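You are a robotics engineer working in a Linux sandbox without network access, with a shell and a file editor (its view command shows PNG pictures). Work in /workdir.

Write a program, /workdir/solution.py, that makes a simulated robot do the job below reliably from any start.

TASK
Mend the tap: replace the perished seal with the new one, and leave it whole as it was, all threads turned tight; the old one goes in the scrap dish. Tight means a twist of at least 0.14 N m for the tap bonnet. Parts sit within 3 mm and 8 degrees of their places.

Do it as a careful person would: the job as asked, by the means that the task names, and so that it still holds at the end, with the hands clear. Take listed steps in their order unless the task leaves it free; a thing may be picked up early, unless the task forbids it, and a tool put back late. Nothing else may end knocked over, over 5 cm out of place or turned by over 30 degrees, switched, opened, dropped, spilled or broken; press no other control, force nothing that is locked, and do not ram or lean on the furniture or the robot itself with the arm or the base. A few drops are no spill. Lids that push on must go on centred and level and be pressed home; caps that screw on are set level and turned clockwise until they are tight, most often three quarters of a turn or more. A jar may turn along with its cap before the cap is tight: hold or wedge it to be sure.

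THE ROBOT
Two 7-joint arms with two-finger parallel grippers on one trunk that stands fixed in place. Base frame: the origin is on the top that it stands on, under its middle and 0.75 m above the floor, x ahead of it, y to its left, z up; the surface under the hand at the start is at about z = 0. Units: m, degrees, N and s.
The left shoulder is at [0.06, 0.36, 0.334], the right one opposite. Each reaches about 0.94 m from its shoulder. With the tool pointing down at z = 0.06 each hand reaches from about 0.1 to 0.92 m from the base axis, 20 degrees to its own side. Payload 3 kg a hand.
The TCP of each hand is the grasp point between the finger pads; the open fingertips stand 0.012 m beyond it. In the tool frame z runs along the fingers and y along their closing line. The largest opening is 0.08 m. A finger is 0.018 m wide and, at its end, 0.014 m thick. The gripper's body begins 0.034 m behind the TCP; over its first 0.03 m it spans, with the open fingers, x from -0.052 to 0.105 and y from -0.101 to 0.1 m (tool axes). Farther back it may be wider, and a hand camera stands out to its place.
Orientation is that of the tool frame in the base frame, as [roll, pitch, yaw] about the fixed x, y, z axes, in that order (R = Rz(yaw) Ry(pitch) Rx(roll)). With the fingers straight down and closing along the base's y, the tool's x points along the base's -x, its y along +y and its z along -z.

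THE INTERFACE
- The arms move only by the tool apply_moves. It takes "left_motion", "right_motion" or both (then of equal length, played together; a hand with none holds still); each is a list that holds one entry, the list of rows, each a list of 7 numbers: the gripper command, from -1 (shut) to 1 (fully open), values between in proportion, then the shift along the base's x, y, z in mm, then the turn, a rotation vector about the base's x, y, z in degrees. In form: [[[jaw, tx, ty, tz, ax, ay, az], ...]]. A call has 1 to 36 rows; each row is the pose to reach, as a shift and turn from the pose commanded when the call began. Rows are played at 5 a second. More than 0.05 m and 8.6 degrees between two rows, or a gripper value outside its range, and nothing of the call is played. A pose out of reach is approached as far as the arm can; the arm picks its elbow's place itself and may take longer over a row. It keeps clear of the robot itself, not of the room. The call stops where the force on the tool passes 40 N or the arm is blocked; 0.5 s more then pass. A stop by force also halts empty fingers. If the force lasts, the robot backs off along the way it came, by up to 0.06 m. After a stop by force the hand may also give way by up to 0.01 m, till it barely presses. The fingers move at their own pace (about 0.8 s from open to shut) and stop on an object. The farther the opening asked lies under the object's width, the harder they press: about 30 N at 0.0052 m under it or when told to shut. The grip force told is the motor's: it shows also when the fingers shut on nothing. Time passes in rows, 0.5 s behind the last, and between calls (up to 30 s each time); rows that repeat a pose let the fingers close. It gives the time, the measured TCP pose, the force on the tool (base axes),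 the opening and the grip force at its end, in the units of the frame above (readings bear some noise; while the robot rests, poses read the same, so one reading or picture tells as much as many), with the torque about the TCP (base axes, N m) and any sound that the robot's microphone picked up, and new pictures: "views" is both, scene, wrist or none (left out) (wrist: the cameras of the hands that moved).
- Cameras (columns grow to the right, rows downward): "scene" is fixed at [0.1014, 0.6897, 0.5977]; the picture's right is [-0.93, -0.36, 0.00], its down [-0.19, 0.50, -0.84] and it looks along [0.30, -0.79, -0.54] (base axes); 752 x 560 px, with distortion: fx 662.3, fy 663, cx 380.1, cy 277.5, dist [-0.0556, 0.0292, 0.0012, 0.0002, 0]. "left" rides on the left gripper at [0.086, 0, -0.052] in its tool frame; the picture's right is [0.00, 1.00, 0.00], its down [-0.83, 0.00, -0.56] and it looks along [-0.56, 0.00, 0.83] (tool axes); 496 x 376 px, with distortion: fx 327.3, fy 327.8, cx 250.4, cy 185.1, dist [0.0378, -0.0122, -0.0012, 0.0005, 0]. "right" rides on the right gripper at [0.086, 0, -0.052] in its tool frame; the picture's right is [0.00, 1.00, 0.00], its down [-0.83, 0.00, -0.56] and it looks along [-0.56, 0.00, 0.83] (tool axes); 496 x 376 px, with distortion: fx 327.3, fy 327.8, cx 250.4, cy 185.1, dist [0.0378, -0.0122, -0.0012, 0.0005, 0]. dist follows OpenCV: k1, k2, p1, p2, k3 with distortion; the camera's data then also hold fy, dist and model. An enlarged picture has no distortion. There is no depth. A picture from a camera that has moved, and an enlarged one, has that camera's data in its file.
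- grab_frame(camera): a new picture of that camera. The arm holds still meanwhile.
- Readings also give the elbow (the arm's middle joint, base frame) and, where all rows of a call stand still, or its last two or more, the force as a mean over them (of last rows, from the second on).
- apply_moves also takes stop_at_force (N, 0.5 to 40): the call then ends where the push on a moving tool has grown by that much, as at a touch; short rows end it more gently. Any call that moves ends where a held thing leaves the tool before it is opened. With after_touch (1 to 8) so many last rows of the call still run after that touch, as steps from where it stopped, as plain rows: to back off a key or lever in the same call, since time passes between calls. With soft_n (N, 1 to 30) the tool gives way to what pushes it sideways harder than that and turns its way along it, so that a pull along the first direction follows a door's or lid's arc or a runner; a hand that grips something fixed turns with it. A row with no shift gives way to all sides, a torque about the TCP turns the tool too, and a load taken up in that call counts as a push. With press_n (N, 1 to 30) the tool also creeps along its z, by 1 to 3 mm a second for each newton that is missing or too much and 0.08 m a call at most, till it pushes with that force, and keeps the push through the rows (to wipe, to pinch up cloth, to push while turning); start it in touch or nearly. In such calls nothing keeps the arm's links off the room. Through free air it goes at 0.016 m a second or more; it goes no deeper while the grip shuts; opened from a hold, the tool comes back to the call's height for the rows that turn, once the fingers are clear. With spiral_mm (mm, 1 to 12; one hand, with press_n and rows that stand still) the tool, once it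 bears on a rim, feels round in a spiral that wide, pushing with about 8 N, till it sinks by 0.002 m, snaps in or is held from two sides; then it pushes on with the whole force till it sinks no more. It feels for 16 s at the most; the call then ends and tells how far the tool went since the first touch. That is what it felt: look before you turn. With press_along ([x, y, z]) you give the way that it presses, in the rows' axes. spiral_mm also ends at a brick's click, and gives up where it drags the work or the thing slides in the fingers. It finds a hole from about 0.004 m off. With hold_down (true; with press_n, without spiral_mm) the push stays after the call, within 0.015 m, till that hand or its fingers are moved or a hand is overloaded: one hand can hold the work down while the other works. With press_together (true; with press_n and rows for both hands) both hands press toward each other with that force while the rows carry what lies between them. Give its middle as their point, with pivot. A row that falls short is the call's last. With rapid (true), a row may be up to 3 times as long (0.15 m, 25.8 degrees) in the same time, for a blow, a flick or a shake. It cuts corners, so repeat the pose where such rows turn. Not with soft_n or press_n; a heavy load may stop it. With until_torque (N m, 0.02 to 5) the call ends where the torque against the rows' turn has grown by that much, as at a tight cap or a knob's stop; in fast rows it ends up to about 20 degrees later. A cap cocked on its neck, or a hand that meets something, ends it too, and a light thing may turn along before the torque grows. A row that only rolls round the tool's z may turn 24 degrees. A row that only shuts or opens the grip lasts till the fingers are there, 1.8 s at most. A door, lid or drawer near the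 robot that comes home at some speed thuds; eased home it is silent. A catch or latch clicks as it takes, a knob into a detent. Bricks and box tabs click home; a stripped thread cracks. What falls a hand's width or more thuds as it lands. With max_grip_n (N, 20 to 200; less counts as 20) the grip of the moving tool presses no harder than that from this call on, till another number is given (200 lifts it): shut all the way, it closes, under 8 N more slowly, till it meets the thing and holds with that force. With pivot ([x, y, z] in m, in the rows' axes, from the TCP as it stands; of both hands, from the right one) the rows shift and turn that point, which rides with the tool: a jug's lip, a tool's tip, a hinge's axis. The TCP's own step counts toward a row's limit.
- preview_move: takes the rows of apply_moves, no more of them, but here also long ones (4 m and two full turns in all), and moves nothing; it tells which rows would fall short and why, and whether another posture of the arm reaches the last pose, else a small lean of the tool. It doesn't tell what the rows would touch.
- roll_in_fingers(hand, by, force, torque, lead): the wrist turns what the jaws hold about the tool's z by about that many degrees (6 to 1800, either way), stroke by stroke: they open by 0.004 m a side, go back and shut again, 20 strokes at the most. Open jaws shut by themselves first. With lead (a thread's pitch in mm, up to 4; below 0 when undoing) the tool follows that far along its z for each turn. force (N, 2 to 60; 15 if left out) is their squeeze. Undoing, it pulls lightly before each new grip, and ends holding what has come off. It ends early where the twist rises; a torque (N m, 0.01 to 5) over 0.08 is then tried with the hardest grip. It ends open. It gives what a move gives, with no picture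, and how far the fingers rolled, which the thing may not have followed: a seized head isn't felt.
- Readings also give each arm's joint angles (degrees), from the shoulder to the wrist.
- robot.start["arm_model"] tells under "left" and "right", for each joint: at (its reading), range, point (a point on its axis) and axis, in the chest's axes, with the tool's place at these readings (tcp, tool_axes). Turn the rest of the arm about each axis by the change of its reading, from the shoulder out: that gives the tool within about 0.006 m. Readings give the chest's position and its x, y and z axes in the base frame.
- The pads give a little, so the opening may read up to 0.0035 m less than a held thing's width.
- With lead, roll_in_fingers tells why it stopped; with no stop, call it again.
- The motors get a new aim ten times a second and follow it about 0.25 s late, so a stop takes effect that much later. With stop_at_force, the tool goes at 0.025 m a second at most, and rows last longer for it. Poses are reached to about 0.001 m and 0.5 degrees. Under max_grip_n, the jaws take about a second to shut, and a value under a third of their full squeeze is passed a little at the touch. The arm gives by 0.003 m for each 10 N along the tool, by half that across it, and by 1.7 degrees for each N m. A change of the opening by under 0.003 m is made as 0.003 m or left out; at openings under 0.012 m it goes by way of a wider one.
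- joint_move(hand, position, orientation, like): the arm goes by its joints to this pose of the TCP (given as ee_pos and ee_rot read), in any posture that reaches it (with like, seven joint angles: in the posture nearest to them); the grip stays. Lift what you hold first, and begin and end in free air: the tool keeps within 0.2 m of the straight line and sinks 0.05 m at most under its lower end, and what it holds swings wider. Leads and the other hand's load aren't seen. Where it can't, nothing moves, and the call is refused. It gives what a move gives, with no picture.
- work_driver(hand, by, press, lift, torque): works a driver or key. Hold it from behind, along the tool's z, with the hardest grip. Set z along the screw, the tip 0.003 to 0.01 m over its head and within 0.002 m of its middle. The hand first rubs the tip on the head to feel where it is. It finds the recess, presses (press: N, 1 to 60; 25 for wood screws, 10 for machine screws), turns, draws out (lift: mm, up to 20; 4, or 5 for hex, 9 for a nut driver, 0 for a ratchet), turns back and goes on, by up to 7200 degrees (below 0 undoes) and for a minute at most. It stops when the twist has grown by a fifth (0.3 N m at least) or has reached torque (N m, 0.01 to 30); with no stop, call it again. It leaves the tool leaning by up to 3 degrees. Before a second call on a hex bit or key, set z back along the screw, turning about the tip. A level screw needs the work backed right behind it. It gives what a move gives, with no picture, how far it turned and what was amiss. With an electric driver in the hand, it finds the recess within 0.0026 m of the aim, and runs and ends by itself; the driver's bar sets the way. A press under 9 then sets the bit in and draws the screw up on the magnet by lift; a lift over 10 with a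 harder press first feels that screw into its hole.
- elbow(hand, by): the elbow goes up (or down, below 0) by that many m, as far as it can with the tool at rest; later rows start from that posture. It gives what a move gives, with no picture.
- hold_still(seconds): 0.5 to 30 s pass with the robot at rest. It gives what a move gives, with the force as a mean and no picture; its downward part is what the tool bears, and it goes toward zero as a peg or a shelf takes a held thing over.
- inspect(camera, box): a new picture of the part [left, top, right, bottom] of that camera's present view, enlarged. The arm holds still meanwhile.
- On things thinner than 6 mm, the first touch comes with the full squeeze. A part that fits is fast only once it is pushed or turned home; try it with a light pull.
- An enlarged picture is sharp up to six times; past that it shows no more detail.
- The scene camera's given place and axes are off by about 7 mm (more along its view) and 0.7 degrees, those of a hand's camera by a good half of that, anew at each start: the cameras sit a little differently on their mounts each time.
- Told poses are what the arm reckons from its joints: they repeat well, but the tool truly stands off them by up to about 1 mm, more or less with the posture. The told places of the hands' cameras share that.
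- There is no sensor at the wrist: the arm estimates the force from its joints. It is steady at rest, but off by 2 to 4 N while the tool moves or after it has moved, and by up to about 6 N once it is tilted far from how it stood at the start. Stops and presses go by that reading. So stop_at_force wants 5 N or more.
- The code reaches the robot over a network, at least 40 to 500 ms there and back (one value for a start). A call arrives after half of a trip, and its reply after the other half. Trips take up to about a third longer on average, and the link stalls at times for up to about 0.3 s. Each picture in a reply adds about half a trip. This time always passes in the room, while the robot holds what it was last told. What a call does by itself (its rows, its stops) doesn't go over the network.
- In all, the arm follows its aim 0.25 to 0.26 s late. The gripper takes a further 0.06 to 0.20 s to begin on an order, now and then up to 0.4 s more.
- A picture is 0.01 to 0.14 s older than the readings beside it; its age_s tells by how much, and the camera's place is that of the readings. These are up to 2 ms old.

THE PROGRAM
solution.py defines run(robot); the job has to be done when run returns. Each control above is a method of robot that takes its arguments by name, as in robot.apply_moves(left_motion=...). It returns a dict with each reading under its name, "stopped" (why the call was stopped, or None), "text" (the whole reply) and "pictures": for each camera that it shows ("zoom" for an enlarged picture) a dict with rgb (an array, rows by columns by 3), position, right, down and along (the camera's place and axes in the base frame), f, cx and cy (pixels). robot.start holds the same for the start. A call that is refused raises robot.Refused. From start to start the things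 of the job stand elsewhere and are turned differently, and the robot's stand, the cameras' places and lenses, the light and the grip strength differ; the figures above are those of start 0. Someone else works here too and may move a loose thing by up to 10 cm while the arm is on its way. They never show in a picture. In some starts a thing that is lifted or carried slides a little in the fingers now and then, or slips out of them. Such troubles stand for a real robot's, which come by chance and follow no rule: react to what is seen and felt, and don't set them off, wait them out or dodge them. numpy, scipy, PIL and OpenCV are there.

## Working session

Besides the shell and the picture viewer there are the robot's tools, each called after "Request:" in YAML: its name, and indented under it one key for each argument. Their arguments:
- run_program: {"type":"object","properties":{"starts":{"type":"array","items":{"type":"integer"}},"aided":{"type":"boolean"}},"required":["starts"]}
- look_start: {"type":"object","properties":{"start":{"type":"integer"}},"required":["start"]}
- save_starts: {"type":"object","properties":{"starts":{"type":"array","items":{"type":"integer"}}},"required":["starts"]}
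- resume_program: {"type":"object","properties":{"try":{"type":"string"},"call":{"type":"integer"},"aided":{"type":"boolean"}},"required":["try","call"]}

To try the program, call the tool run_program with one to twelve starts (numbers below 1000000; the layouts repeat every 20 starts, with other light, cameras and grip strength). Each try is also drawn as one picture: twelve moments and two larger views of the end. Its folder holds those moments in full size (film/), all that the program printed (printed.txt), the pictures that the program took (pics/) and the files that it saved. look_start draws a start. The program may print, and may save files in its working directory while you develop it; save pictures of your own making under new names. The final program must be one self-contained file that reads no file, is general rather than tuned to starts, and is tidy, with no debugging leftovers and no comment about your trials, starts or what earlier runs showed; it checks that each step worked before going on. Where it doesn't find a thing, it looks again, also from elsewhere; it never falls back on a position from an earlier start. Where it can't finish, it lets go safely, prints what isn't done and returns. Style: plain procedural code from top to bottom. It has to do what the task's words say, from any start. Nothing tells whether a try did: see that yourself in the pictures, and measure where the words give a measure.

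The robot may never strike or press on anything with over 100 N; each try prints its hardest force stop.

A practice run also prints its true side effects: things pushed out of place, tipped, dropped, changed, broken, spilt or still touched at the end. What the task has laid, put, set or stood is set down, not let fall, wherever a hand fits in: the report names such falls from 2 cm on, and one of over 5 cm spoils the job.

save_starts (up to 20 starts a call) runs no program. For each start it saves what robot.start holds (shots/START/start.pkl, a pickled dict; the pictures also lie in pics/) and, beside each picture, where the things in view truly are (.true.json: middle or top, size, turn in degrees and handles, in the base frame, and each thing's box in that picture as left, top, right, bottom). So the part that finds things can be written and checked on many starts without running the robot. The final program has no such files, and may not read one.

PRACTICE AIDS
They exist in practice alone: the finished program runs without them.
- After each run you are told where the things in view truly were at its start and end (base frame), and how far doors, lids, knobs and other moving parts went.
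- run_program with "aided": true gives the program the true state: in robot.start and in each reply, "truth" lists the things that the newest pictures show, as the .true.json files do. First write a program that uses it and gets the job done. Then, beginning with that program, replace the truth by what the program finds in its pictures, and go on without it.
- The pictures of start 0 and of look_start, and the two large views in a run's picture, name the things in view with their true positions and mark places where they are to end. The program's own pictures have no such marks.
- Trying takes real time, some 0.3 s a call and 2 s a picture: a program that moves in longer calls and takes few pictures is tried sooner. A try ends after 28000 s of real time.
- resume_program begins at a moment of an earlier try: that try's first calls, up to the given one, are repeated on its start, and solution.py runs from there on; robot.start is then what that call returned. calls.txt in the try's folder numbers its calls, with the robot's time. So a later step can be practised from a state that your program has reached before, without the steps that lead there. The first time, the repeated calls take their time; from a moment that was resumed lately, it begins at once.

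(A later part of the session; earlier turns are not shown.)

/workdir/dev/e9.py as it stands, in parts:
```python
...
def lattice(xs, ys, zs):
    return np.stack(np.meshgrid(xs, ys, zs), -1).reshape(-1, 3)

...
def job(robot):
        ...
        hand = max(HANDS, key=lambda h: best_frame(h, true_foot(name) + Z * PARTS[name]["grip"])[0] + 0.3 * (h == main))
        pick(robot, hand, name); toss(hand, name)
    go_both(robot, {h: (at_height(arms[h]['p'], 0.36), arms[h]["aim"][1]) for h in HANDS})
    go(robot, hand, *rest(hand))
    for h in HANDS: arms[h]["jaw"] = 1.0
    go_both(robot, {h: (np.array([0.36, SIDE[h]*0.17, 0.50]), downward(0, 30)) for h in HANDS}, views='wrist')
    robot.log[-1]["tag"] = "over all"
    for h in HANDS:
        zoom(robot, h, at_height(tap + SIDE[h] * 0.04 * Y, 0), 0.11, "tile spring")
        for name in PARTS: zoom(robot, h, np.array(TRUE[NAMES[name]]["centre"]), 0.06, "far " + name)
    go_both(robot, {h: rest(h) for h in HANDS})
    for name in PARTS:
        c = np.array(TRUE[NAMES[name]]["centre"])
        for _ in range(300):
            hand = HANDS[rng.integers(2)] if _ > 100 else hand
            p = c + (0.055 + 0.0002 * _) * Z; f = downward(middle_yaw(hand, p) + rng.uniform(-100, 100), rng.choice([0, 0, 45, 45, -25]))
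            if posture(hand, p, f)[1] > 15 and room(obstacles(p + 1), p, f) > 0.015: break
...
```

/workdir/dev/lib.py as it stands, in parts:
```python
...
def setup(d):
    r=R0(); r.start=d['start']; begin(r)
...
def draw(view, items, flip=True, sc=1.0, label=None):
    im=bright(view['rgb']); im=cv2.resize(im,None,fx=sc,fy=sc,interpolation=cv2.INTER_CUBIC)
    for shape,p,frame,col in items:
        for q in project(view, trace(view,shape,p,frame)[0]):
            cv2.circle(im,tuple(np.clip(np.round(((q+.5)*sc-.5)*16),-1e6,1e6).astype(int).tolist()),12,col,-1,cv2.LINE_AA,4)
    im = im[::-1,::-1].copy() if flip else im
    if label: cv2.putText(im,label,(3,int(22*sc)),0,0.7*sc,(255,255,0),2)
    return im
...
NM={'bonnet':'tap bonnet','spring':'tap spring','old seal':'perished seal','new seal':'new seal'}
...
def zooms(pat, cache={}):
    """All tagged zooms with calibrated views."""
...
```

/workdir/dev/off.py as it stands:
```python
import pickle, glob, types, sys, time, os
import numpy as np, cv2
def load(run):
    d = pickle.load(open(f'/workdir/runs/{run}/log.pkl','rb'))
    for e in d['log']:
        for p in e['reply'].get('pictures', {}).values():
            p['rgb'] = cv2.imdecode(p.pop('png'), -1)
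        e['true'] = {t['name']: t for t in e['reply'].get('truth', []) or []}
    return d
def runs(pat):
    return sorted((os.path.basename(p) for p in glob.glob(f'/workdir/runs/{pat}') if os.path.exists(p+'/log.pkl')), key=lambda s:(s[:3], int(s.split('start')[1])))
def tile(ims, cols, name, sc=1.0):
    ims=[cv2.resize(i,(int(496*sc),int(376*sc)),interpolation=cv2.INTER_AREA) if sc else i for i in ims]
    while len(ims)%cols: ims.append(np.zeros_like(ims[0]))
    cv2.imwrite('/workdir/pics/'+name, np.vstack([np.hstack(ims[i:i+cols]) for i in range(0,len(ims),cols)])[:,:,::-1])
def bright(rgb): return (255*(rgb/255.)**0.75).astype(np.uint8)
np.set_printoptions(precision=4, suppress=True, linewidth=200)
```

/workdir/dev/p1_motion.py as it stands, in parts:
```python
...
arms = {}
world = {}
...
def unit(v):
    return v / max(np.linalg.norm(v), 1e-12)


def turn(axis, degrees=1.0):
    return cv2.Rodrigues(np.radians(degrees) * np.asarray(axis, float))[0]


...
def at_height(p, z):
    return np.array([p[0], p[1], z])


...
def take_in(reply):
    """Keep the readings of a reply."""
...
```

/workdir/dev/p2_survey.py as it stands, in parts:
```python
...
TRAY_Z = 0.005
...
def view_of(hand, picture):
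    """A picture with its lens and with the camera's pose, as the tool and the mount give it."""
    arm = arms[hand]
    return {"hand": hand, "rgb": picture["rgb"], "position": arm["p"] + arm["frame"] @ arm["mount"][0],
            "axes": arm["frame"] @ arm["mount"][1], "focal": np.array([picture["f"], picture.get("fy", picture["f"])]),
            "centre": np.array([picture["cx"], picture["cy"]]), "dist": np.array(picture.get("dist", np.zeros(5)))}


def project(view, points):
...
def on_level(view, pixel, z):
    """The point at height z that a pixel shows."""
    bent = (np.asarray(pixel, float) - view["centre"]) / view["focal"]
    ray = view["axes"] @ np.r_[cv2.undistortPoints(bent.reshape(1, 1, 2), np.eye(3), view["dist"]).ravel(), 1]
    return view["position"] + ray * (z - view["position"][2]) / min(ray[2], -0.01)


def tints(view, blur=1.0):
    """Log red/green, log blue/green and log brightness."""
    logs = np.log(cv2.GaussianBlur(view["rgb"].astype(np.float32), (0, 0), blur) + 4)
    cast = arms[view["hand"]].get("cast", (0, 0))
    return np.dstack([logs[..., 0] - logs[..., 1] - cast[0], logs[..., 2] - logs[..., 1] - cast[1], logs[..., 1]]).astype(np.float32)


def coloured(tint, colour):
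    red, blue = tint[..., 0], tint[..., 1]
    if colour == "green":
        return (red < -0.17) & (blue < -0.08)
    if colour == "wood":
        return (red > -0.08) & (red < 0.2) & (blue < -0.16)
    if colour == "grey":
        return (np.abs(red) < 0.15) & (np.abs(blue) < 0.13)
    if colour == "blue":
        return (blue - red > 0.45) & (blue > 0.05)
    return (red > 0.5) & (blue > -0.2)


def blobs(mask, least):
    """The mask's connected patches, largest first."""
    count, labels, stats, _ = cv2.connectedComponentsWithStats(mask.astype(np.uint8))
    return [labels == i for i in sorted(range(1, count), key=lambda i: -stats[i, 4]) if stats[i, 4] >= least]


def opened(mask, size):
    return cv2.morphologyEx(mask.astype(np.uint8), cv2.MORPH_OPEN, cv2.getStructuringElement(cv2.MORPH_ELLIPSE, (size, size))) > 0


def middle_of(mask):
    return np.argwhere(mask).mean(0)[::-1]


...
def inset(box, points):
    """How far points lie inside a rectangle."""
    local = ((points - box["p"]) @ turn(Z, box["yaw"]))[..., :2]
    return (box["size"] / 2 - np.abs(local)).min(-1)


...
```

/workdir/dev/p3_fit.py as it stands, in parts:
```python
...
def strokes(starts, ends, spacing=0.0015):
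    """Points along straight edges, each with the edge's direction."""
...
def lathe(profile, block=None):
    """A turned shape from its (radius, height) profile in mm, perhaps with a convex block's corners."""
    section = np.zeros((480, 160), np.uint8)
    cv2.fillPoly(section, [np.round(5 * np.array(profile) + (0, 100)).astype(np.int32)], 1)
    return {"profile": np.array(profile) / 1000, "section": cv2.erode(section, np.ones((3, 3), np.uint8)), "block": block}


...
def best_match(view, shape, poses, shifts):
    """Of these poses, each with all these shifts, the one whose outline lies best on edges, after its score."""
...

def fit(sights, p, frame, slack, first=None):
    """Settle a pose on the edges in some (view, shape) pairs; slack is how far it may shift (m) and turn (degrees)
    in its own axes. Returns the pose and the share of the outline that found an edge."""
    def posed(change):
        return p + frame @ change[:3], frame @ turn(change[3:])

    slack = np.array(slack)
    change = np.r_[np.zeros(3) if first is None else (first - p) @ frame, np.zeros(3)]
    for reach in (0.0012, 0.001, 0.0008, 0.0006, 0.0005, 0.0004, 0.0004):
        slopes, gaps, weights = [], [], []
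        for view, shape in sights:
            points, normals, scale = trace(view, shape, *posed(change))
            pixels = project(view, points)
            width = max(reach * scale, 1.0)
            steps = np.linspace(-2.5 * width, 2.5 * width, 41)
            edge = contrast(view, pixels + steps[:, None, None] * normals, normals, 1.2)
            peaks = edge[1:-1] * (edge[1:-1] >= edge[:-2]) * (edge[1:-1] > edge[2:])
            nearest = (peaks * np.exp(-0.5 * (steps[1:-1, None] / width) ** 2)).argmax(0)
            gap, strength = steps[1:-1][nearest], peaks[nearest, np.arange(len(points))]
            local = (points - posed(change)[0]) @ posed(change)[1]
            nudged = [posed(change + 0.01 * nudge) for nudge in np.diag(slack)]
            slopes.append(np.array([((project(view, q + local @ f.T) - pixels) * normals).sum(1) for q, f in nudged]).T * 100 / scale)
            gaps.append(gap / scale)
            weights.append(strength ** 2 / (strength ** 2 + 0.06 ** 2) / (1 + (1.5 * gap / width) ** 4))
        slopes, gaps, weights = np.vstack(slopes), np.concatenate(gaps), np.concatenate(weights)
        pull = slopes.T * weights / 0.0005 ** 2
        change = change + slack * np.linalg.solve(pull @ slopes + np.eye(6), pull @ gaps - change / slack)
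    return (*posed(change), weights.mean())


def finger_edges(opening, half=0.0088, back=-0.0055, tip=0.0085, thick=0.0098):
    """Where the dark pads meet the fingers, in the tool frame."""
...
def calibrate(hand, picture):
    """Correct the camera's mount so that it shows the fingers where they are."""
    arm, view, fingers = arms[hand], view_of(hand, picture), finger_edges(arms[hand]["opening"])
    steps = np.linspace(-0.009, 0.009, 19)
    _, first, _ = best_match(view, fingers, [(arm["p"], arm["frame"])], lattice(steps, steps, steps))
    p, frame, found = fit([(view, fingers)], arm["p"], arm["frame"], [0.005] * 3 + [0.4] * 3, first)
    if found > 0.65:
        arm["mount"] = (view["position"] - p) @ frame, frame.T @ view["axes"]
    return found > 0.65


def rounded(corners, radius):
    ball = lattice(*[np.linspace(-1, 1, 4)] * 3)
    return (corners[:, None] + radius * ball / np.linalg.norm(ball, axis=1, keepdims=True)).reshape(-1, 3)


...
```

Request:
run_program:
  starts: [0,1,3,5,7,10,11,12,14,15,17,19]
  aided: true

```text
start 0: the program ran to its end; ended at 179 s after 92 calls; force stops 0; side effects: tap seal old was dropped, not set down; picture: runs/011_start0/film.png
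truly, at the start (base frame, m): tap stand middle [0.346, -0.018, 0.049], turned -97.0 degrees; new seal middle [0.262, -0.203, 0.028], turned -134.0 degrees; tap bonnet middle [0.339, -0.017, 0.117], turned -97.0 degrees; tap scrap top [0.306, 0.179, 0.009], turned -89.0 degrees; tap leaflet middle [0.598, -0.063, 0.133], turned -91.0 degrees; tap kit tray middle [0.354, 0.01, 0.007], turned -89.0 degrees; scrap dish middle [0.306, 0.179, 0.016], turned -89.0 degrees
truly, at the end (base frame, m): tap stand middle [0.346, -0.018, 0.049], turned -97.0 degrees; new seal middle [0.396, -0.118, 0.013], turned -107.0 degrees; tap spring middle [0.363, 0.018, 0.024], turned 9.0 degrees; tap bonnet middle [0.274, 0.026, 0.041], turned -58.0 degrees; perished seal middle [0.331, 0.022, 0.025], turned 166.0 degrees; tap scrap top [0.306, 0.179, 0.009], turned -89.0 degrees; tap kit tray middle [0.354, 0.01, 0.007], turned -89.0 degrees; tap leaflet middle [0.598, -0.063, 0.133], turned -91.0 degrees; scrap dish middle [0.306, 0.179, 0.016], turned -89.0 degrees

real s 261 cpu 4

start 1: the program ran to its end; ended at 202 s after 96 calls; force stops 0; side effects: tap seal old was dropped, not set down; picture: runs/011_start1/film.png
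truly, at the start (base frame, m): tap stand middle [0.317, 0.051, 0.049], turned -86.0 degrees; new seal middle [0.255, -0.139, 0.028], turned 76.0 degrees; tap bonnet middle [0.309, 0.05, 0.117], turned -86.0 degrees; tap scrap top [0.261, 0.265, 0.009], turned -88.0 degrees; tap leaflet middle [0.571, 0.03, 0.133], turned -93.0 degrees; scrap dish middle [0.261, 0.265, 0.016], turned -88.0 degrees; tap kit tray middle [0.311, 0.097, 0.007], turned -88.0 degrees
truly, at the end (base frame, m): tap stand middle [0.316, 0.051, 0.049], turned -86.0 degrees; new seal middle [0.452, 0.017, 0.008], turned 10.0 degrees; tap spring middle [0.392, -0.007, 0.016], turned 64.0 degrees; tap bonnet middle [0.397, 0.052, 0.041], turned -98.0 degrees; perished seal middle [0.219, -0.067, 0.013], turned -1.0 degrees; tap scrap top [0.261, 0.265, 0.009], turned -88.0 degrees; tap leaflet middle [0.571, 0.03, 0.133], turned -93.0 degrees; tap kit tray middle [0.311, 0.097, 0.007], turned -88.0 degrees; scrap dish middle [0.261, 0.265, 0.016], turned -88.0 degrees

real s 294 cpu 3

start 3: the program ran to its end; ended at 234 s after 96 calls; force stops 0; side effects: tap seal old was dropped, not set down; picture: runs/011_start3/film.png
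truly, at the start (base frame, m): tap stand middle [0.234, 0.003, 0.049], turned -99.0 degrees; new seal middle [0.156, -0.141, 0.028], turned -98.0 degrees; tap bonnet middle [0.227, 0.004, 0.117], turned -99.0 degrees; tap scrap top [0.192, 0.2, 0.009], turned -89.0 degrees; tap leaflet middle [0.523, 0.041, 0.133], turned -89.0 degrees; scrap dish middle [0.192, 0.2, 0.016], turned -89.0 degrees; tap kit tray middle [0.241, 0.031, 0.007], turned -89.0 degrees
truly, at the end (base frame, m): tap stand middle [0.234, 0.003, 0.049], turned -99.0 degrees; new seal middle [0.169, -0.096, 0.013], turned 75.0 degrees; tap spring middle [0.209, 0.016, 0.024], turned 29.0 degrees; tap bonnet middle [0.297, 0.127, 0.019], turned -125.0 degrees; perished seal middle [0.302, -0.044, 0.013], turned -19.0 degrees; tap scrap top [0.192, 0.2, 0.009], turned -89.0 degrees; tap kit tray middle [0.241, 0.031, 0.007], turned -89.0 degrees; scrap dish middle [0.192, 0.2, 0.016], turned -89.0 degrees; tap leaflet middle [0.523, 0.041, 0.133], turned -89.0 degrees

real s 335 cpu 3

start 5: the program ran to its end; ended at 185 s after 92 calls; force stops 0; side effects: tap seal old was dropped, not set down; picture: runs/011_start5/film.png
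truly, at the start (base frame, m): tap stand middle [0.333, -0.021, 0.049], turned -105.0 degrees; new seal middle [0.188, -0.037, 0.023], turned -108.0 degrees; tap bonnet middle [0.325, -0.019, 0.117], turned -105.0 degrees; tap scrap top [0.263, 0.14, 0.009], turned -86.0 degrees; tap leaflet middle [0.577, 0.058, 0.133], turned -91.0 degrees
truly, at the end (base frame, m): tap stand middle [0.333, -0.021, 0.049], turned -105.0 degrees; new seal middle [0.356, 0.106, 0.013], turned 66.0 degrees; tap spring middle [0.26, 0.022, 0.012], turned 169.0 degrees; tap bonnet middle [0.2, 0.033, 0.023], turned -81.0 degrees; perished seal middle [0.295, -0.069, 0.024], turned -95.0 degrees; tap scrap top [0.263, 0.14, 0.009], turned -86.0 degrees; scrap dish middle [0.263, 0.14, 0.016], turned -86.0 degrees; tap kit tray middle [0.319, -0.027, 0.007], turned -86.0 degrees; tap leaflet middle [0.577, 0.058, 0.133], turned -91.0 degrees

real s 269 cpu 2

start 7: the program ran to its end; ended at 183 s after 89 calls; force stops 0; side effects: tap seal old was dropped, not set down; picture: runs/011_start7/film.png
truly, at the start (base frame, m): tap stand middle [0.28, -0.03, 0.049], turned -99.0 degrees; new seal middle [0.207, -0.131, 0.028], turned 32.0 degrees; tap bonnet middle [0.273, -0.028, 0.117], turned -99.0 degrees; tap scrap top [0.254, 0.147, 0.009], turned -96.0 degrees; tap leaflet middle [0.559, -0.076, 0.133], turned -89.0 degrees; scrap dish middle [0.254, 0.147, 0.016], turned -96.0 degrees
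truly, at the end (base frame, m): tap stand middle [0.281, -0.029, 0.049], turned -99.0 degrees; new seal middle [0.197, -0.087, 0.013], turned -133.0 degrees; tap spring middle [0.201, -0.023, 0.016], turned -122.0 degrees; tap bonnet middle [0.263, -0.152, 0.019], turned -20.0 degrees; perished seal middle [0.249, -0.011, 0.025], turned 165.0 degrees; tap kit tray middle [0.282, -0.027, 0.007], turned -96.0 degrees; scrap dish middle [0.254, 0.147, 0.016], turned -96.0 degrees; tap leaflet middle [0.559, -0.076, 0.133], turned -89.0 degrees

real s 275 cpu 4

start 10: the program ran to its end; ended at 219 s after 90 calls; force stops 0; side effects: none; picture: runs/011_start10/film.png
truly, at the start (base frame, m): tap stand middle [0.373, -0.009, 0.049], turned -85.0 degrees; new seal middle [0.339, -0.244, 0.028], turned 11.0 degrees; tap bonnet middle [0.366, -0.009, 0.117], turned -85.0 degrees; tap scrap top [0.298, 0.161, 0.009], turned -89.0 degrees; tap leaflet middle [0.621, 0.088, 0.133], turned -87.0 degrees; scrap dish middle [0.298, 0.161, 0.016], turned -89.0 degrees; tap kit tray middle [0.345, -0.009, 0.007], turned -89.0 degrees
truly, at the end (base frame, m): tap stand middle [0.374, -0.009, 0.049], turned -85.0 degrees; new seal middle [0.437, 0.019, 0.028], turned 61.0 degrees; tap spring middle [0.346, -0.036, 0.024], turned 95.0 degrees; tap bonnet middle [0.417, -0.051, 0.029], turned -94.0 degrees; perished seal middle [0.339, -0.139, 0.013], turned -131.0 degrees; tap scrap top [0.298, 0.161, 0.009], turned -89.0 degrees; tap kit tray middle [0.345, -0.009, 0.007], turned -89.0 degrees; tap leaflet middle [0.621, 0.088, 0.133], turned -87.0 degrees; scrap dish middle [0.298, 0.161, 0.016], turned -89.0 degrees

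real s 298 cpu 4

start 11: the program ran to its end; ended at 208 s after 97 calls; force stops 0; side effects: tap seal old was dropped, not set down; picture: runs/011_start11/film.png
truly, at the start (base frame, m): tap stand middle [0.321, 0.088, 0.049], turned -103.0 degrees; new seal middle [0.193, -0.154, 0.028], turned -178.0 degrees; tap bonnet middle [0.313, 0.09, 0.117], turned -103.0 degrees; tap scrap top [0.257, 0.25, 0.009], turned -91.0 degrees; tap leaflet middle [0.551, 0.014, 0.133], turned -86.0 degrees; scrap dish middle [0.257, 0.25, 0.016], turned -91.0 degrees; tap kit tray middle [0.298, 0.079, 0.007], turned -91.0 degrees
truly, at the end (base frame, m): tap stand middle [0.32, 0.088, 0.049], turned -103.0 degrees; new seal middle [0.256, -0.013, 0.013], turned -45.0 degrees; tap spring middle [0.276, 0.107, 0.024], turned 83.0 degrees; tap bonnet middle [0.395, 0.103, 0.045], turned 2.0 degrees; perished seal middle [0.438, 0.052, 0.008], turned -154.0 degrees; tap scrap top [0.257, 0.25, 0.009], turned -91.0 degrees; tap kit tray middle [0.298, 0.079, 0.007], turned -91.0 degrees; scrap dish middle [0.257, 0.25, 0.016], turned -91.0 degrees; tap leaflet middle [0.551, 0.014, 0.133], turned -86.0 degrees

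real s 300 cpu 4

start 12: the program ran to its end; ended at 220 s after 94 calls; force stops 0; side effects: tap seal old was dropped, not set down; picture: runs/011_start12/film.png
truly, at the start (base frame, m): tap stand middle [0.322, 0.09, 0.049], turned -82.0 degrees; new seal middle [0.218, 0.072, 0.028], turned -75.0 degrees; tap bonnet middle [0.314, 0.089, 0.117], turned -82.0 degrees; tap scrap top [0.234, 0.253, 0.009], turned -85.0 degrees; tap leaflet middle [0.564, 0.022, 0.133], turned -91.0 degrees; scrap dish middle [0.234, 0.253, 0.016], turned -85.0 degrees; tap kit tray middle [0.295, 0.088, 0.007], turned -85.0 degrees
truly, at the end (base frame, m): tap stand middle [0.322, 0.09, 0.049], turned -82.0 degrees; new seal middle [0.356, -0.014, 0.028], turned 41.0 degrees; tap spring middle [0.395, 0.059, 0.012], turned 90.0 degrees; tap bonnet middle [0.233, 0.022, 0.041], turned -114.0 degrees; perished seal middle [0.344, 0.193, 0.013], turned 100.0 degrees; tap scrap top [0.234, 0.253, 0.009], turned -85.0 degrees; tap kit tray middle [0.295, 0.088, 0.007], turned -85.0 degrees; tap leaflet middle [0.564, 0.022, 0.133], turned -91.0 degrees; scrap dish middle [0.234, 0.253, 0.016], turned -85.0 degrees

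real s 301 cpu 2

start 14: the program ran to its end; ended at 202 s after 92 calls; force stops 0; side effects: tap seal old was dropped, not set down; picture: runs/011_start14/film.png
truly, at the start (base frame, m): tap stand middle [0.314, 0.023, 0.049], turned -103.0 degrees; new seal middle [0.203, 0.022, 0.023], turned -122.0 degrees; tap bonnet middle [0.306, 0.024, 0.117], turned -103.0 degrees; tap scrap top [0.293, 0.23, 0.009], turned -90.0 degrees; tap leaflet middle [0.607, 0.149, 0.133], turned -97.0 degrees; tap kit tray middle [0.338, 0.06, 0.007], turned -90.0 degrees; scrap dish middle [0.293, 0.23, 0.016], turned -90.0 degrees
truly, at the end (base frame, m): tap stand middle [0.313, 0.022, 0.049], turned -103.0 degrees; new seal middle [0.242, 0.071, 0.016], turned -164.0 degrees; tap spring middle [0.296, -0.053, 0.012], turned -105.0 degrees; tap bonnet middle [0.216, 0.031, 0.023], turned -113.0 degrees; perished seal middle [0.357, -0.151, 0.013], turned 107.0 degrees; tap scrap top [0.293, 0.23, 0.009], turned -90.0 degrees; tap kit tray middle [0.338, 0.06, 0.007], turned -90.0 degrees; scrap dish middle [0.293, 0.23, 0.016], turned -90.0 degrees; tap leaflet middle [0.607, 0.149, 0.133], turned -97.0 degrees

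real s 290 cpu 2

start 15: the program ran to its end; ended at 200 s after 92 calls; force stops 0; side effects: tap seal old was dropped, not set down; picture: runs/011_start15/film.png
truly, at the start (base frame, m): tap stand middle [0.323, 0.045, 0.049], turned -98.0 degrees; new seal middle [0.255, -0.077, 0.028], turned 142.0 degrees; tap bonnet middle [0.316, 0.046, 0.117], turned -98.0 degrees; tap scrap top [0.238, 0.196, 0.009], turned -83.0 degrees; tap leaflet middle [0.578, 0.028, 0.133], turned -89.0 degrees; tap kit tray middle [0.303, 0.032, 0.007], turned -83.0 degrees
truly, at the end (base frame, m): tap stand middle [0.323, 0.045, 0.049], turned -98.0 degrees; new seal middle [0.406, 0.12, 0.017], turned 89.0 degrees; tap spring middle [0.297, 0.07, 0.024], turned 20.0 degrees; tap bonnet middle [0.322, -0.093, 0.019], turned 158.0 degrees; perished seal middle [0.284, -0.043, 0.028], turned 29.0 degrees; tap scrap top [0.238, 0.196, 0.009], turned -83.0 degrees; tap kit tray middle [0.303, 0.032, 0.007], turned -83.0 degrees; tap leaflet middle [0.578, 0.028, 0.133], turned -89.0 degrees; scrap dish middle [0.238, 0.196, 0.016], turned -83.0 degrees

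real s 293 cpu 3

start 17: the program ran to its end; ended at 181 s after 91 calls; force stops 0; side effects: tap seal old was dropped, not set down; picture: runs/011_start17/film.png
truly, at the start (base frame, m): tap stand middle [0.361, 0.079, 0.049], turned -81.0 degrees; new seal middle [0.293, -0.038, 0.028], turned -28.0 degrees; tap bonnet middle [0.354, 0.077, 0.117], turned -81.0 degrees; tap scrap top [0.302, 0.226, 0.009], turned -87.0 degrees; tap leaflet middle [0.618, 0.01, 0.133], turned -86.0 degrees; scrap dish middle [0.302, 0.226, 0.016], turned -87.0 degrees; tap kit tray middle [0.357, 0.059, 0.007], turned -87.0 degrees
truly, at the end (base frame, m): tap stand middle [0.361, 0.078, 0.049], turned -81.0 degrees; new seal middle [0.318, -0.018, 0.013], turned -51.0 degrees; tap spring middle [0.284, 0.078, 0.012], turned -25.0 degrees; tap bonnet middle [0.19, -0.124, 0.014], turned -144.0 degrees; perished seal middle [0.308, 0.168, 0.024], turned 18.0 degrees; tap scrap top [0.302, 0.226, 0.009], turned -87.0 degrees; tap kit tray middle [0.357, 0.059, 0.007], turned -87.0 degrees; scrap dish middle [0.302, 0.226, 0.016], turned -87.0 degrees; tap leaflet middle [0.618, 0.01, 0.133], turned -86.0 degrees
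UNEXPECTED None True
real s 263 cpu 2

start 19: the program ran to its end; ended at 185 s after 92 calls; force stops 0; side effects: tap seal old was dropped, not set down; picture: runs/011_start19/film.png
truly, at the start (base frame, m): tap stand middle [0.322, -0.045, 0.049], turned -102.0 degrees; new seal middle [0.192, -0.042, 0.028], turned 139.0 degrees; tap bonnet middle [0.315, -0.043, 0.117], turned -102.0 degrees; tap scrap top [0.233, 0.155, 0.009], turned -85.0 degrees; tap leaflet middle [0.578, -0.043, 0.133], turned -89.0 degrees; scrap dish middle [0.233, 0.155, 0.016], turned -85.0 degrees; tap kit tray middle [0.293, -0.01, 0.007], turned -85.0 degrees
truly, at the end (base frame, m): tap stand middle [0.322, -0.045, 0.049], turned -102.0 degrees; new seal middle [0.333, 0.076, 0.028], turned -162.0 degrees; tap spring middle [0.327, -0.103, 0.028], turned 126.0 degrees; tap bonnet middle [0.289, 0.104, 0.019], turned 137.0 degrees; perished seal middle [0.261, -0.119, 0.018], turned 179.0 degrees; tap scrap top [0.233, 0.155, 0.009], turned -85.0 degrees; tap kit tray middle [0.293, -0.01, 0.007], turned -85.0 degrees; scrap dish middle [0.233, 0.155, 0.016], turned -85.0 degrees; tap leaflet middle [0.578, -0.043, 0.133], turned -89.0 degrees
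UNEXPECTED None True
real s 264 cpu 3
```

```bash
cd /workdir/dev && cat > t2.py <<'EOF'
from off import *
ims=[]
for r in runs('011*'):
    d=load(r)
    e=[e for e in d['log'] if e.get('tag')=='tile spring'][len(ims)%2]
    im=bright(e['reply']['pictures']['zoom']['rgb'])[::-1,::-1].copy()
    cv2.putText(im,r[4:],(3,20),0,0.7,(255,255,0),2); ims.append(im)
tile(ims,4,'m.png',0.9)
EOF
python3 t2.py
```

```text
(no output)
```

View /workdir/pics/m.png

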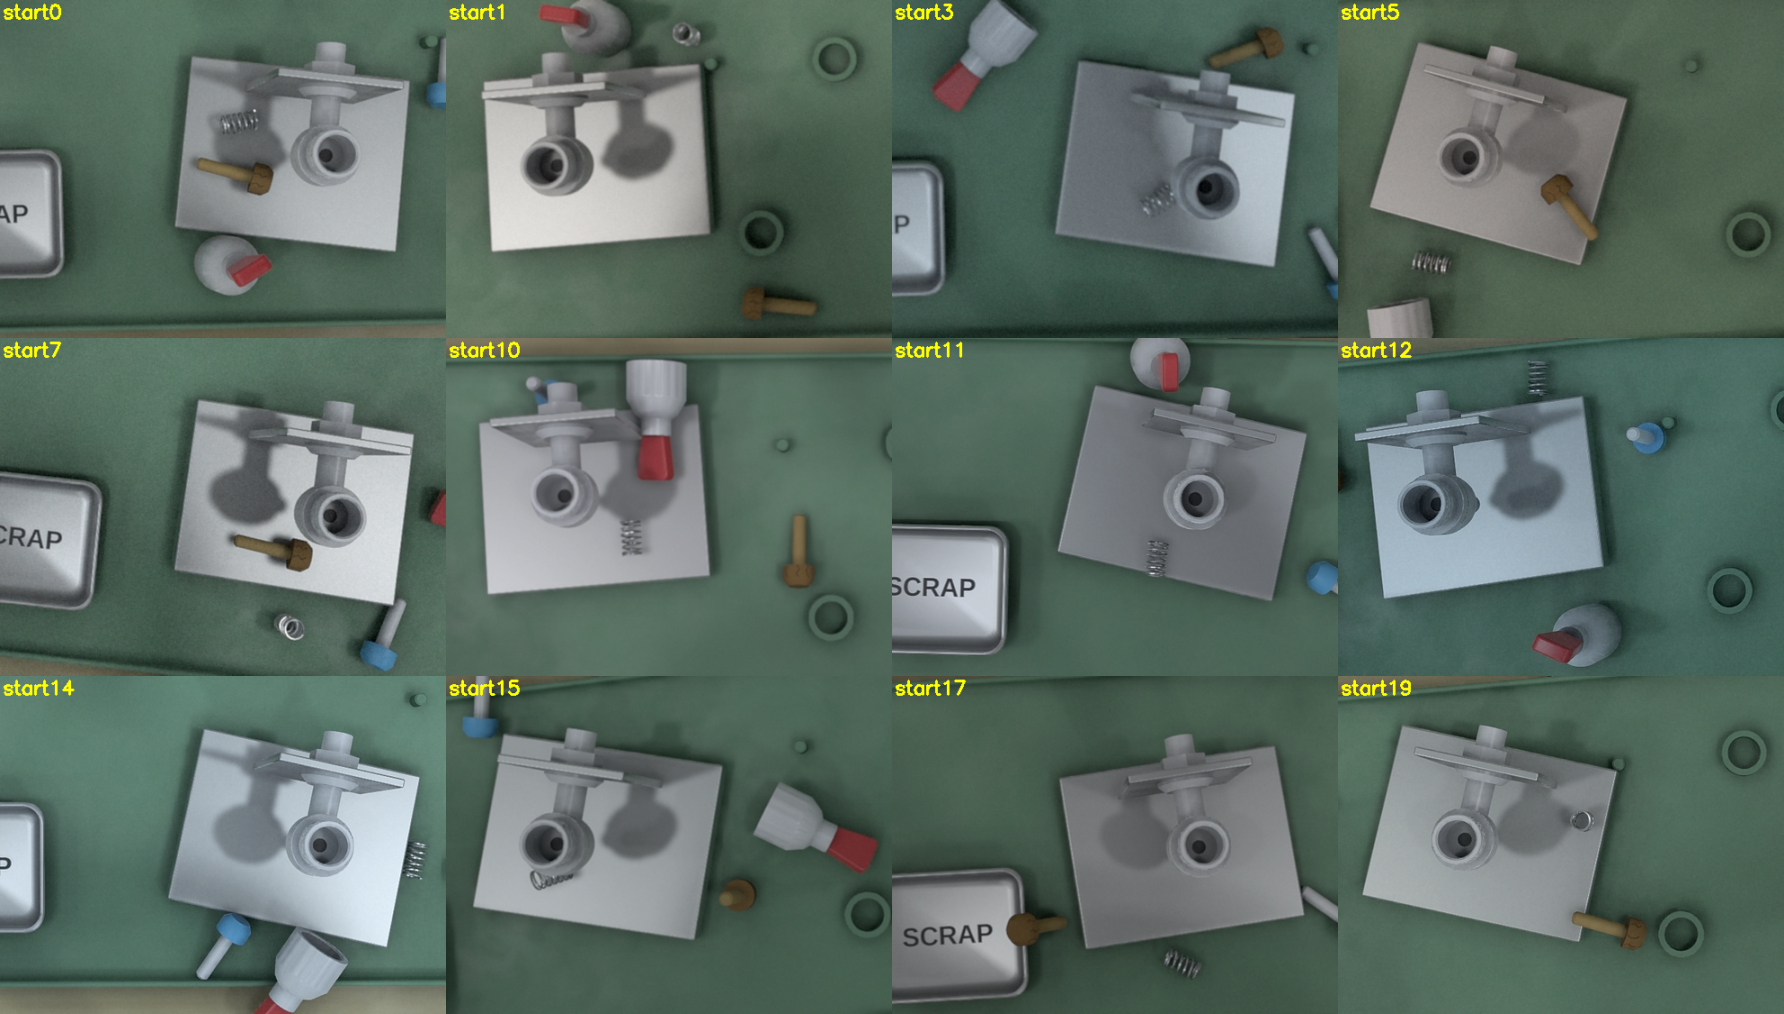

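```bash
cd /workdir/dev && cat > t10.py <<'EOF'
from lib import *
Zs=zooms('011*'); pickle.dump(Zs,open('/tmp/z011.pkl','wb'))
def speckle(view, scale):
    bright_ = np.log(cv2.GaussianBlur(view['rgb'].astype(np.float32).mean(2),(0,0),max(.6,.00025*scale))+20)
    k=2*int(.002*scale)+1
    disc=cv2.getStructuringElement(cv2.MORPH_ELLIPSE,(k,k))
    t=cv2.morphologyEx(bright_,cv2.MORPH_CLOSE,disc)-cv2.morphologyEx(bright_,cv2.MORPH_OPEN,disc)
    return cv2.GaussianBlur(np.minimum(t,.6),(0,0),.004*scale)
for tag in ('tile spring','near spring'):
  out=[]
  for z in Zs:
    if z['tag']!=tag: continue
    v=z['view']; c=np.array(z['T']['tap spring']['centre']); scale=v['focal'][0]/((c-v['position'])@v['axes'][:,2])
    s=speckle(v,scale); k=int(.02*scale)|1
    pk=np.argwhere(s>=cv2.dilate(s,np.ones((k,k))))[:,::-1]; val=s[pk[:,1],pk[:,0]]; o=np.argsort(-val)[:8]
    d=np.linalg.norm(pk[o]-project(v,c),axis=1)/scale*1000
    i=d.argmin(); out.append(f"{z['run'][9:]}{z['hand'][0]}:#{i} {d[i]:.1f}mm {val[o][i]:.2f}/{val[o][int(i==0)]:.2f}")
  print(tag,' | '.join(out))
for z in Zs:
    if z['tag']=='near old seal':
        arms[z['hand']]['cast']=z['cast']; t=tints(z['view'],1.5); m=(t[...,0]-t[...,1]>.65)&(t[...,1]<-.4)
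        u=project(z['view'],np.array(z['T']['perished seal']['centre'])).astype(int)
        print(t[u[1],u[0],:2].round(2),np.percentile(t[m][:,0],[10,90]).round(2),np.percentile(t[m][:,1],[10,90]).round(2),end=' | ')
EOF
python3 t10.py
```

```text
cal fail 011_start12 left
tile spring 0l:#1 2.4mm 0.30/0.36 | 0r:#0 1.0mm 0.41/0.18 | 1l:#3 1.0mm 0.27/0.28 | 1r:#0 2.8mm 0.19/0.14 | 3l:#5 5.3mm 0.15/0.30 | 3r:#4 10.0mm 0.09/0.17 | 5l:#0 1.0mm 0.48/0.37 | 5r:#0 3.2mm 0.37/0.11 | 7l:#1 7.4mm 0.36/0.36 | 7r:#0 1.0mm 0.29/0.12 | 10l:#1 2.0mm 0.27/0.31 | 10r:#0 2.2mm 0.23/0.11 | 11l:#5 3.0mm 0.28/0.44 | 11r:#0 4.9mm 0.37/0.19 | 12l:#2 3.3mm 0.38/0.41 | 12r:#0 0.8mm 0.41/0.19 | 14l:#0 2.3mm 0.44/0.29 | 14r:#0 2.7mm 0.48/0.18 | 15l:#3 2.4mm 0.27/0.38 | 15r:#0 8.1mm 0.22/0.14 | 17l:#0 5.1mm 0.43/0.36 | 17r:#0 2.6mm 0.42/0.12 | 19l:#1 1.5mm 0.27/0.31 | 19r:#2 4.5mm 0.13/0.15
near spring 0r:#4 6.0mm 0.15/0.19 | 1l:#0 1.3mm 0.49/0.23 | 5l:#0 1.1mm 0.48/0.15 | 7l:#0 3.2mm 0.46/0.13 | 11r:#1 9.9mm 0.14/0.38 | 12r:#0 3.4mm 0.51/0.09 | 14r:#0 0.8mm 0.55/0.25 | 17r:#0 1.5mm 0.48/0.11 | 19l:#1 8.1mm 0.13/0.13
[ 0.21 -0.49] [0.19 0.33] [-0.64 -0.5 ] | [ 0.18 -0.5 ] [0.18 0.31] [-0.63 -0.51] | [ 0.2  -0.48] [0.18 0.31] [-0.71 -0.5 ] | [ 0.21 -0.49] [0.2  0.34] [-0.66 -0.48] | [ 0.17 -0.51] [0.12 0.29] [-0.69 -0.5 ] | [ 0.18 -0.51] [0.18 0.32] [-0.63 -0.5 ] | [ 0.2  -0.51] [0.18 0.3 ] [-0.58 -0.51] | [ 0.16 -0.51] [0.14 0.29] [-0.61 -0.49] | [ 0.17 -0.61] [0.16 0.29] [-0.61 -0.52] | [-0.01 -0.04] [0.16 0.19] [-0.54 -0.51] | [ 0.2  -0.53] [0.19 0.31] [-0.62 -0.49] | 
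```

```bash
cd /workdir/dev && cat > t2.py <<'EOF'
from lib import *
Zs=pickle.load(open('/tmp/z011.pkl','rb'))
ims=[draw(z['view'],[],label=z['run'][4:]+z['tag'][:5]) for z in Zs if (z['tag']=='near spring' and z['run'][9:] in('0','11','19')) or (z['tag']=='far spring' and z['run'][9:] in ('3','19'))]
d=load('011_start12'); ims.append(bright(d['log'][1]['reply']['pictures']['left']['rgb'])[::-1,::-1])
setup(d); take_in(d['log'][1]['reply']); arm=arms['left']; v=view_of('left',d['log'][1]['reply']['pictures']['left']); F=finger_edges(arm['opening']); st=np.linspace(-.009,.009,19)
s,first,_=best_match(v,F,[(arm['p'],arm['frame'])],lattice(st,st,st)); p,f,sup=fit([(v,F)],arm['p'],arm['frame'],[.005]*3+[.4]*3,first); print(s,sup,(first-arm['p'])@arm['frame'],(p-arm['p'])@arm['frame'])
ims[-1]=draw(v,[(F,p,f,(255,0,0))])
tile(ims,4,'m.png',0.8)
EOF
python3 t2.py
```

```text
0.64629215 0.6161352306635073 [ 0.0016 -0.001  -0.0048] [ 0.0017 -0.0012 -0.0049]
```

View /workdir/pics/m.png

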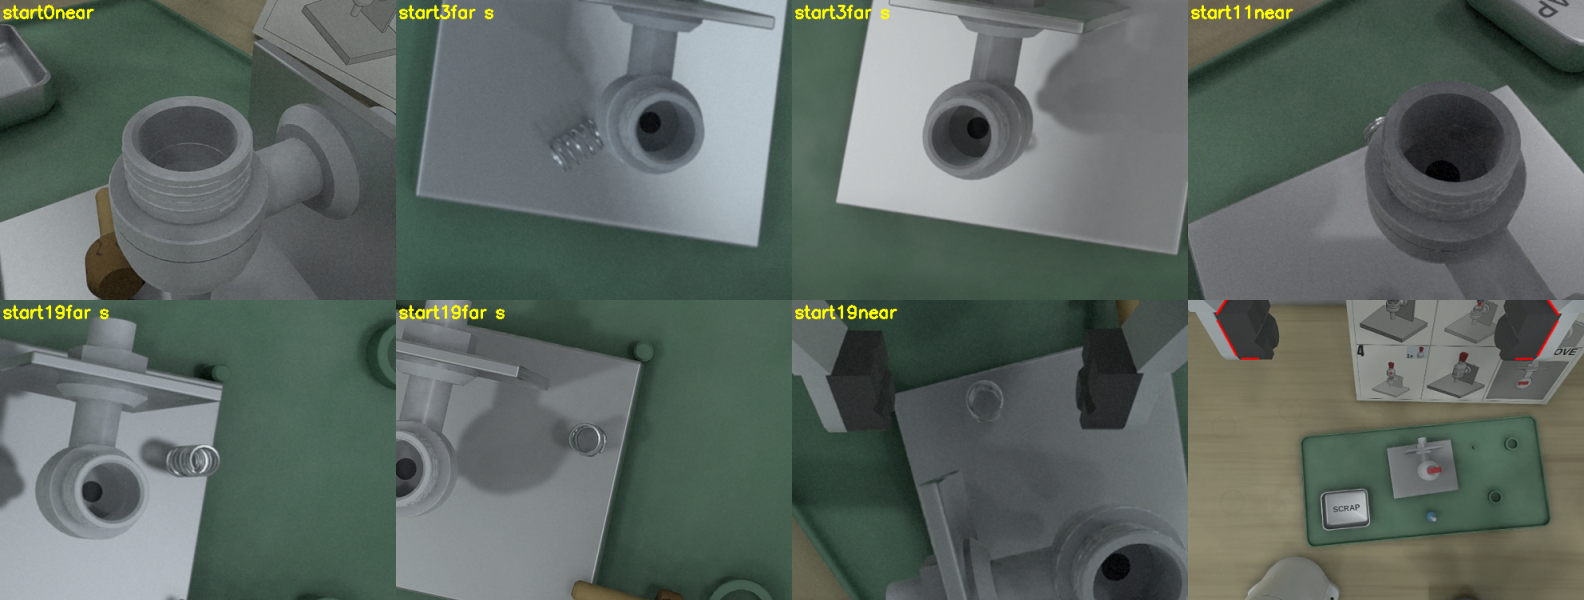

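```bash
cd /workdir/dev && python3 - <<'EOF'
s=open('p3_fit.py').read()
s=s.replace('found > 0.65','found > 0.45')
a=s.index('def rounded')
open('p3_fit.py','w').write(s[:a].rstrip()+'\n')
s=open('p2_survey.py').read()
s=s.replace('''    return (red > 0.5) & (blue > -0.2)''','''    if colour == "brown":
        return (red - blue > 0.6) & (blue < -0.42)
    return (red > 0.5) & (blue > -0.2)''')
open('p2_survey.py','w').write(s)
EOF
cat > p4_find.py <<'EOF'


# ---------------------------------------------------------------- finding the parts

def rounded(corners, radius):
    ball = lattice(*[np.linspace(-1, 1, 4)] * 3)
    return (corners[:, None] + radius * ball / np.linalg.norm(ball, axis=1, keepdims=True)).reshape(-1, 3)


HANDLE = np.vstack([lattice([-x, x], [-3, 3], [s]) for x, s in ((6.8, 46.2), (10, 68.5), (8.8, 70.5))]) / 1000
BONNET = lathe([(0, 0), (18.2, 0), (18.3, 21.6), (13.3, 31), (9.1, 34), (9.1, 44.2), (0, 44.2)], rounded(HANDLE, 0.0015))
SEAL = lathe([(0, 0), (7, 0), (10, 4.2), (10, 12), (4, 12), (4, 45), (3, 46), (0, 46)])
STEM = lathe([(0, 22), (4, 22), (4, 45), (3, 46), (0, 46)])
SPRING = lathe([(0, 0.8), (6.4, 0.8), (6.4, 21.2), (0, 21.2)])
COILS = lathe([(0, 0.8), *((6.4, s) for s in np.linspace(0.8, 21.2, 5)), (5.2, 21.2), (0, 21.2)])
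NECK = lathe([(0, 0), (17.6, 0), (17.6, 6.1), (13.5, 6.1), (13.5, 18), (10.5, 18), (10.5, 6), (0, 6)])
NECK_Z, PLATE_Z, DISH_Z = 0.075, 0.017, 0.009

# Along a part, from its foot: mark is the middle of its coloured piece and grip is where the TCP goes.
# seat is the height of its foot in the tap and width is what the fingers close on.
PARTS = {"bonnet": dict(shape=BONNET, colour="red", height=0.072, mark=0.058, grip=0.06, width=0.009, seat=0.087),
         "spring": dict(shape=SPRING, colour=None, height=0.022, mark=0.011, grip=0.021, width=0.014, seat=0.087),
         "old seal": dict(shape=SEAL, colour="brown", height=0.046, mark=0.017, grip=0.04, width=0.008, seat=0.075),
         "new seal": dict(shape=SEAL, colour="blue", height=0.046, mark=0.007, grip=0.04, width=0.008, seat=0.075)}


def skin(name, p, frame):
    """Points all over a part."""
    shape = PARTS[name]["shape"]
    radii, heights = strokes(*(np.insert(ends, 1, 0, 1) for ends in (shape["profile"][1:-2], shape["profile"][2:-1])), 0.005)[:, [0, 2]].T
    radii, heights = np.r_[radii, shape["profile"][:, 0]], np.r_[heights, shape["profile"][:, 1]]
    points = [np.column_stack([radii * np.cos(a), radii * np.sin(a), heights]) for a in np.arange(12) * np.pi / 6]
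    return p + np.vstack(points + [HANDLE * (1.15, 1.5, 1.02)] * (name == "bonnet")) @ frame.T


def middle(name, pose):
    return pose[0] + pose[1][:, 2] * PARTS[name]["height"] / 2


def tilt_of(frame):
    return np.degrees(np.arccos(np.clip(frame[2, 2], -1, 1)))


def apart(a, b):
    return np.linalg.norm((a - b)[..., :2], axis=-1)


def floor_at(p):
    return next((z for name, z in (("plate", PLATE_Z), ("dish", DISH_Z), ("tray", TRAY_Z)) if inset(world[name], p) > 0), 0.0)


def marks(view, name):
    """Pixels where the part may be, the likeliest first: patches of its colour, or for the spring, of fine wire."""
    height, width = view["rgb"].shape[:2]
    scale = view["focal"][0] / np.linalg.norm(on_level(view, (width / 2, height / 2), 0.02) - view["position"])
    if name != "spring":
        mask = coloured(tints(view), PARTS[name]["colour"])
        return [middle_of(patch) for patch in blobs(opened(mask, max(1, int(0.0015 * scale))), (0.007 * scale) ** 2)]
    light = np.log(cv2.GaussianBlur(view["rgb"].astype(np.float32).mean(2), (0, 0), max(0.6, 0.00025 * scale)) + 20)
    disc = cv2.getStructuringElement(cv2.MORPH_ELLIPSE, (int(0.004 * scale) | 1,) * 2)
    wiry = cv2.morphologyEx(light, cv2.MORPH_CLOSE, disc) - cv2.morphologyEx(light, cv2.MORPH_OPEN, disc)
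    wiry = cv2.GaussianBlur(np.minimum(wiry, 0.6), (0, 0), 0.0045 * scale)
    peaks = (wiry >= cv2.dilate(wiry, np.ones((int(0.025 * scale) | 1,) * 2))) & (wiry > 0.08)
    return list(np.argwhere(peaks)[np.argsort(-wiry[peaks]), ::-1])


def sight(view, name, pixel):
    """The pose of the part whose mark is at this pixel, after how well its outline fits."""
    part = PARTS[name]
    spins = range(0, 180, 12) if name == "bonnet" else [0]
    standing = [turn(Z, spin) for spin in spins]
    fallen = [turn(Z, way) @ turn(Y, tilt) @ turn(Z, 90) for way in range(0, 360, 15 if name == "spring" else 7)
              for tilt in ((30, 60, 90) if name == "spring" else (20, 40, 60, 78, 90, 100, 112, 128))]
    ground = on_level(view, pixel, 0.02)
    floors = [floor_at(ground)] + [part["seat"]] * int(apart(on_level(view, pixel, 0.09 + part["mark"]), world["tap"]) < 0.025)
    close = np.linalg.norm(ground - view["position"]) < 0.3
    back = unit(view["position"] - ground)
    steps = np.linspace(-0.006, 0.006, 15) if name == "spring" else np.linspace(-0.003, 0.003, 7)
    shifts = lattice(steps, steps, [-0.006, 0, 0.006] if close and name != "spring" else [0]) @ np.vstack([view["axes"].T[:2], back])
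    body = skin(name, -part["mark"] * Z, np.eye(3))
    best = (0, None)
    for frames in (standing, fallen):
        poses = [(on_level(view, pixel, floor - (body @ frame[2]).min()) - part["mark"] * frame[:, 2], frame)
                 for frame in frames for floor in floors]
        score, p, frame = best_match(view, COILS if name == "spring" else part["shape"], poses, shifts)
        if score > best[0]:
            best = score + 0.02, (p, frame), frames is standing
        if score > 0.58:
            break
    score, (p, frame), upright = best
    depth = 0.003 if close and name != "spring" else 0.0001
    for _ in range(2):
        p, frame, found = fit([(view, part["shape"])], p, frame, [0.01, 0.01, depth] + [0.01 if upright else 2] * 2 + [5], axes=np.eye(3))
    level = min((0.0, TRAY_Z, DISH_Z, PLATE_Z), key=lambda z: abs(z - p[2]))
    if upright and abs(level - p[2]) < 0.002:
        p, frame, found = fit([(view, part["shape"])], p + back * (level - p[2]) / back[2], frame, [0.01, 0.01, 1e-5, 0.01, 0.01, 5])
    return score, found, (p, frame)
EOF
python3 - <<'EOF'
s=open('p3_fit.py').read()
s=s.replace('def fit(sights, p, frame, slack, first=None):','def fit(sights, p, frame, slack, first=None, axes=None):')
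s=s.replace('''        return p + frame @ change[:3], frame @ turn(change[3:])

    slack = np.array(slack)
    change = np.r_[np.zeros(3) if first is None else (first - p) @ frame, np.zeros(3)]''','''        return p + axes @ change[:3], turn(axes @ change[3:]) @ frame

    slack, axes = np.array(slack), frame if axes is None else axes
    change = np.r_[np.zeros(3) if first is None else (first - p) @ axes, np.zeros(3)]''')
open('p3_fit.py','w').write(s)
EOF
cat >> lib.py <<'EOF'
def true_world(z):
    T=z['T']; arms.setdefault(z['hand'],{})['cast']=z['cast']
    for k,n in (('plate','tap stand'),('dish','scrap dish'),('tray','tap kit tray')):
        world[k]=dict(p=at_height(T[n]['centre'],0),size=np.array(T[n]['size'][:2]),yaw=T[n]['yaw'])
    world['tap']=at_height(z['tap'],0)
EOF
cat > t11.py <<'EOF'
from lib import *
from multiprocessing import Pool
cv2.setNumThreads(1)
if not os.path.exists('/tmp/z011b.pkl'): pickle.dump(zooms('011*'),open('/tmp/z011b.pkl','wb'))
Zs=[z for z in pickle.load(open('/tmp/z011b.pkl','rb')) if z['tag'].split()[0] in sys.argv[1] and z['tag'].split(' ',1)[1] in sys.argv[2]]
def one(i):
    z=Zs[i]; name=z['tag'].split(' ',1)[1]; true_world(z); v=dict(z['view']); T=z['T'][NM[name]]; t=time.time()
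    ms=marks(v,name)[:3 if name=='spring' else 1]
    R=sorted((sight(v,name,m) for m in ms),key=lambda r:-r[0]-r[1])
    if not R: return i,None,draw(v,[],label=z['run'][9:]+' none')
    s,f,pose=R[0]; e=1000*(middle(name,pose)-T['centre']); tt=T['tilt']; te=tilt_of(pose[1])-tt
    if name=='spring': te=min(abs(te),abs(180-tilt_of(pose[1])-tt))
    fp=max([(r[0],r[1]) for r in R if np.linalg.norm(middle(name,r[2])-T['centre'])>.012]+[(0,0)],key=sum)
    return i,np.r_[s,f,np.hypot(*e[:2]),e[2],te,time.time()-t,fp],draw(v,[(PARTS[name]['shape'],*pose,(255,255,0))],label=f"{z['run'][9:]} {s:.2f} {f:.2f} {e.round().astype(int)} t{tt}{te:+.0f}")
with Pool(2) as P: O=P.map(one,range(len(Zs)))
res={}; ims=[]
for i,a,im in O:
    near=Zs[i]['tag'].startswith('near')
    bad=a is None or a[2]>(2.5 if near else 8) or abs(a[3])>(3 if near else 7) or abs(a[4])>(10 if near else 22)
    if bad: ims.append(im)
    else: res.setdefault(Zs[i]['tag'],[]).append(a)
for k,a in res.items():
    a=np.array(a); print(f'{k:14}',len(a),'med',np.median(a,0).round(2),'min',a.min(0)[:2].round(2),'max',np.abs(a).max(0)[2:].round(2))
print('bad',len(ims),'of',len(O))
if ims: tile(ims[:24],6,'m.png',.62)
EOF
time OMP_NUM_THREADS=1 OPENBLAS_NUM_THREADS=1 python3 t11.py near,far 'bonnet,spring,old seal,new seal'
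```

```text
far bonnet     21 med [0.52 0.6  2.18 1.36 0.   4.05 0.   0.  ] min [0.33 0.35] max [ 5.66  4.55 10.41  8.78  0.    0.  ]
far old seal   19 med [0.51 0.59 2.42 0.06 0.   1.56 0.   0.  ] min [0.41 0.3 ] max [ 4.7   5.76 15.85  3.06  0.    0.  ]
far new seal   21 med [ 0.57  0.7   2.48 -0.    0.02  1.53  0.    0.  ] min [0.49 0.43] max [5.73 6.31 7.71 2.8  0.   0.  ]
near bonnet    7 med [0.43 0.54 0.85 0.   0.   7.96 0.   0.  ] min [0.38 0.35] max [ 2.17  1.44  2.16 13.62  0.    0.  ]
near new seal  11 med [0.55 0.69 0.51 0.3  0.18 2.6  0.   0.  ] min [0.45 0.55] max [2.32 1.24 1.04 6.03 0.   0.  ]
far spring     8 med [ 0.56  0.57  2.63 -0.    0.    2.14  0.43  0.41] min [0.44 0.35] max [7.91 1.61 3.23 3.78 0.49 0.58]
near spring    1 med [0.68 0.83 0.53 0.   0.   2.62 0.42 0.65] min [0.68 0.83] max [0.53 0.   0.   2.62 0.42 0.65]
near old seal  8 med [ 0.52  0.68  0.76 -0.78 -0.22  3.4   0.    0.  ] min [0.43 0.56] max [1.59 1.97 1.17 5.74 0.   0.  ]
bad 44 of 140
real	4m8.506s
user	5m31.149s
sys	0m1.490s
```

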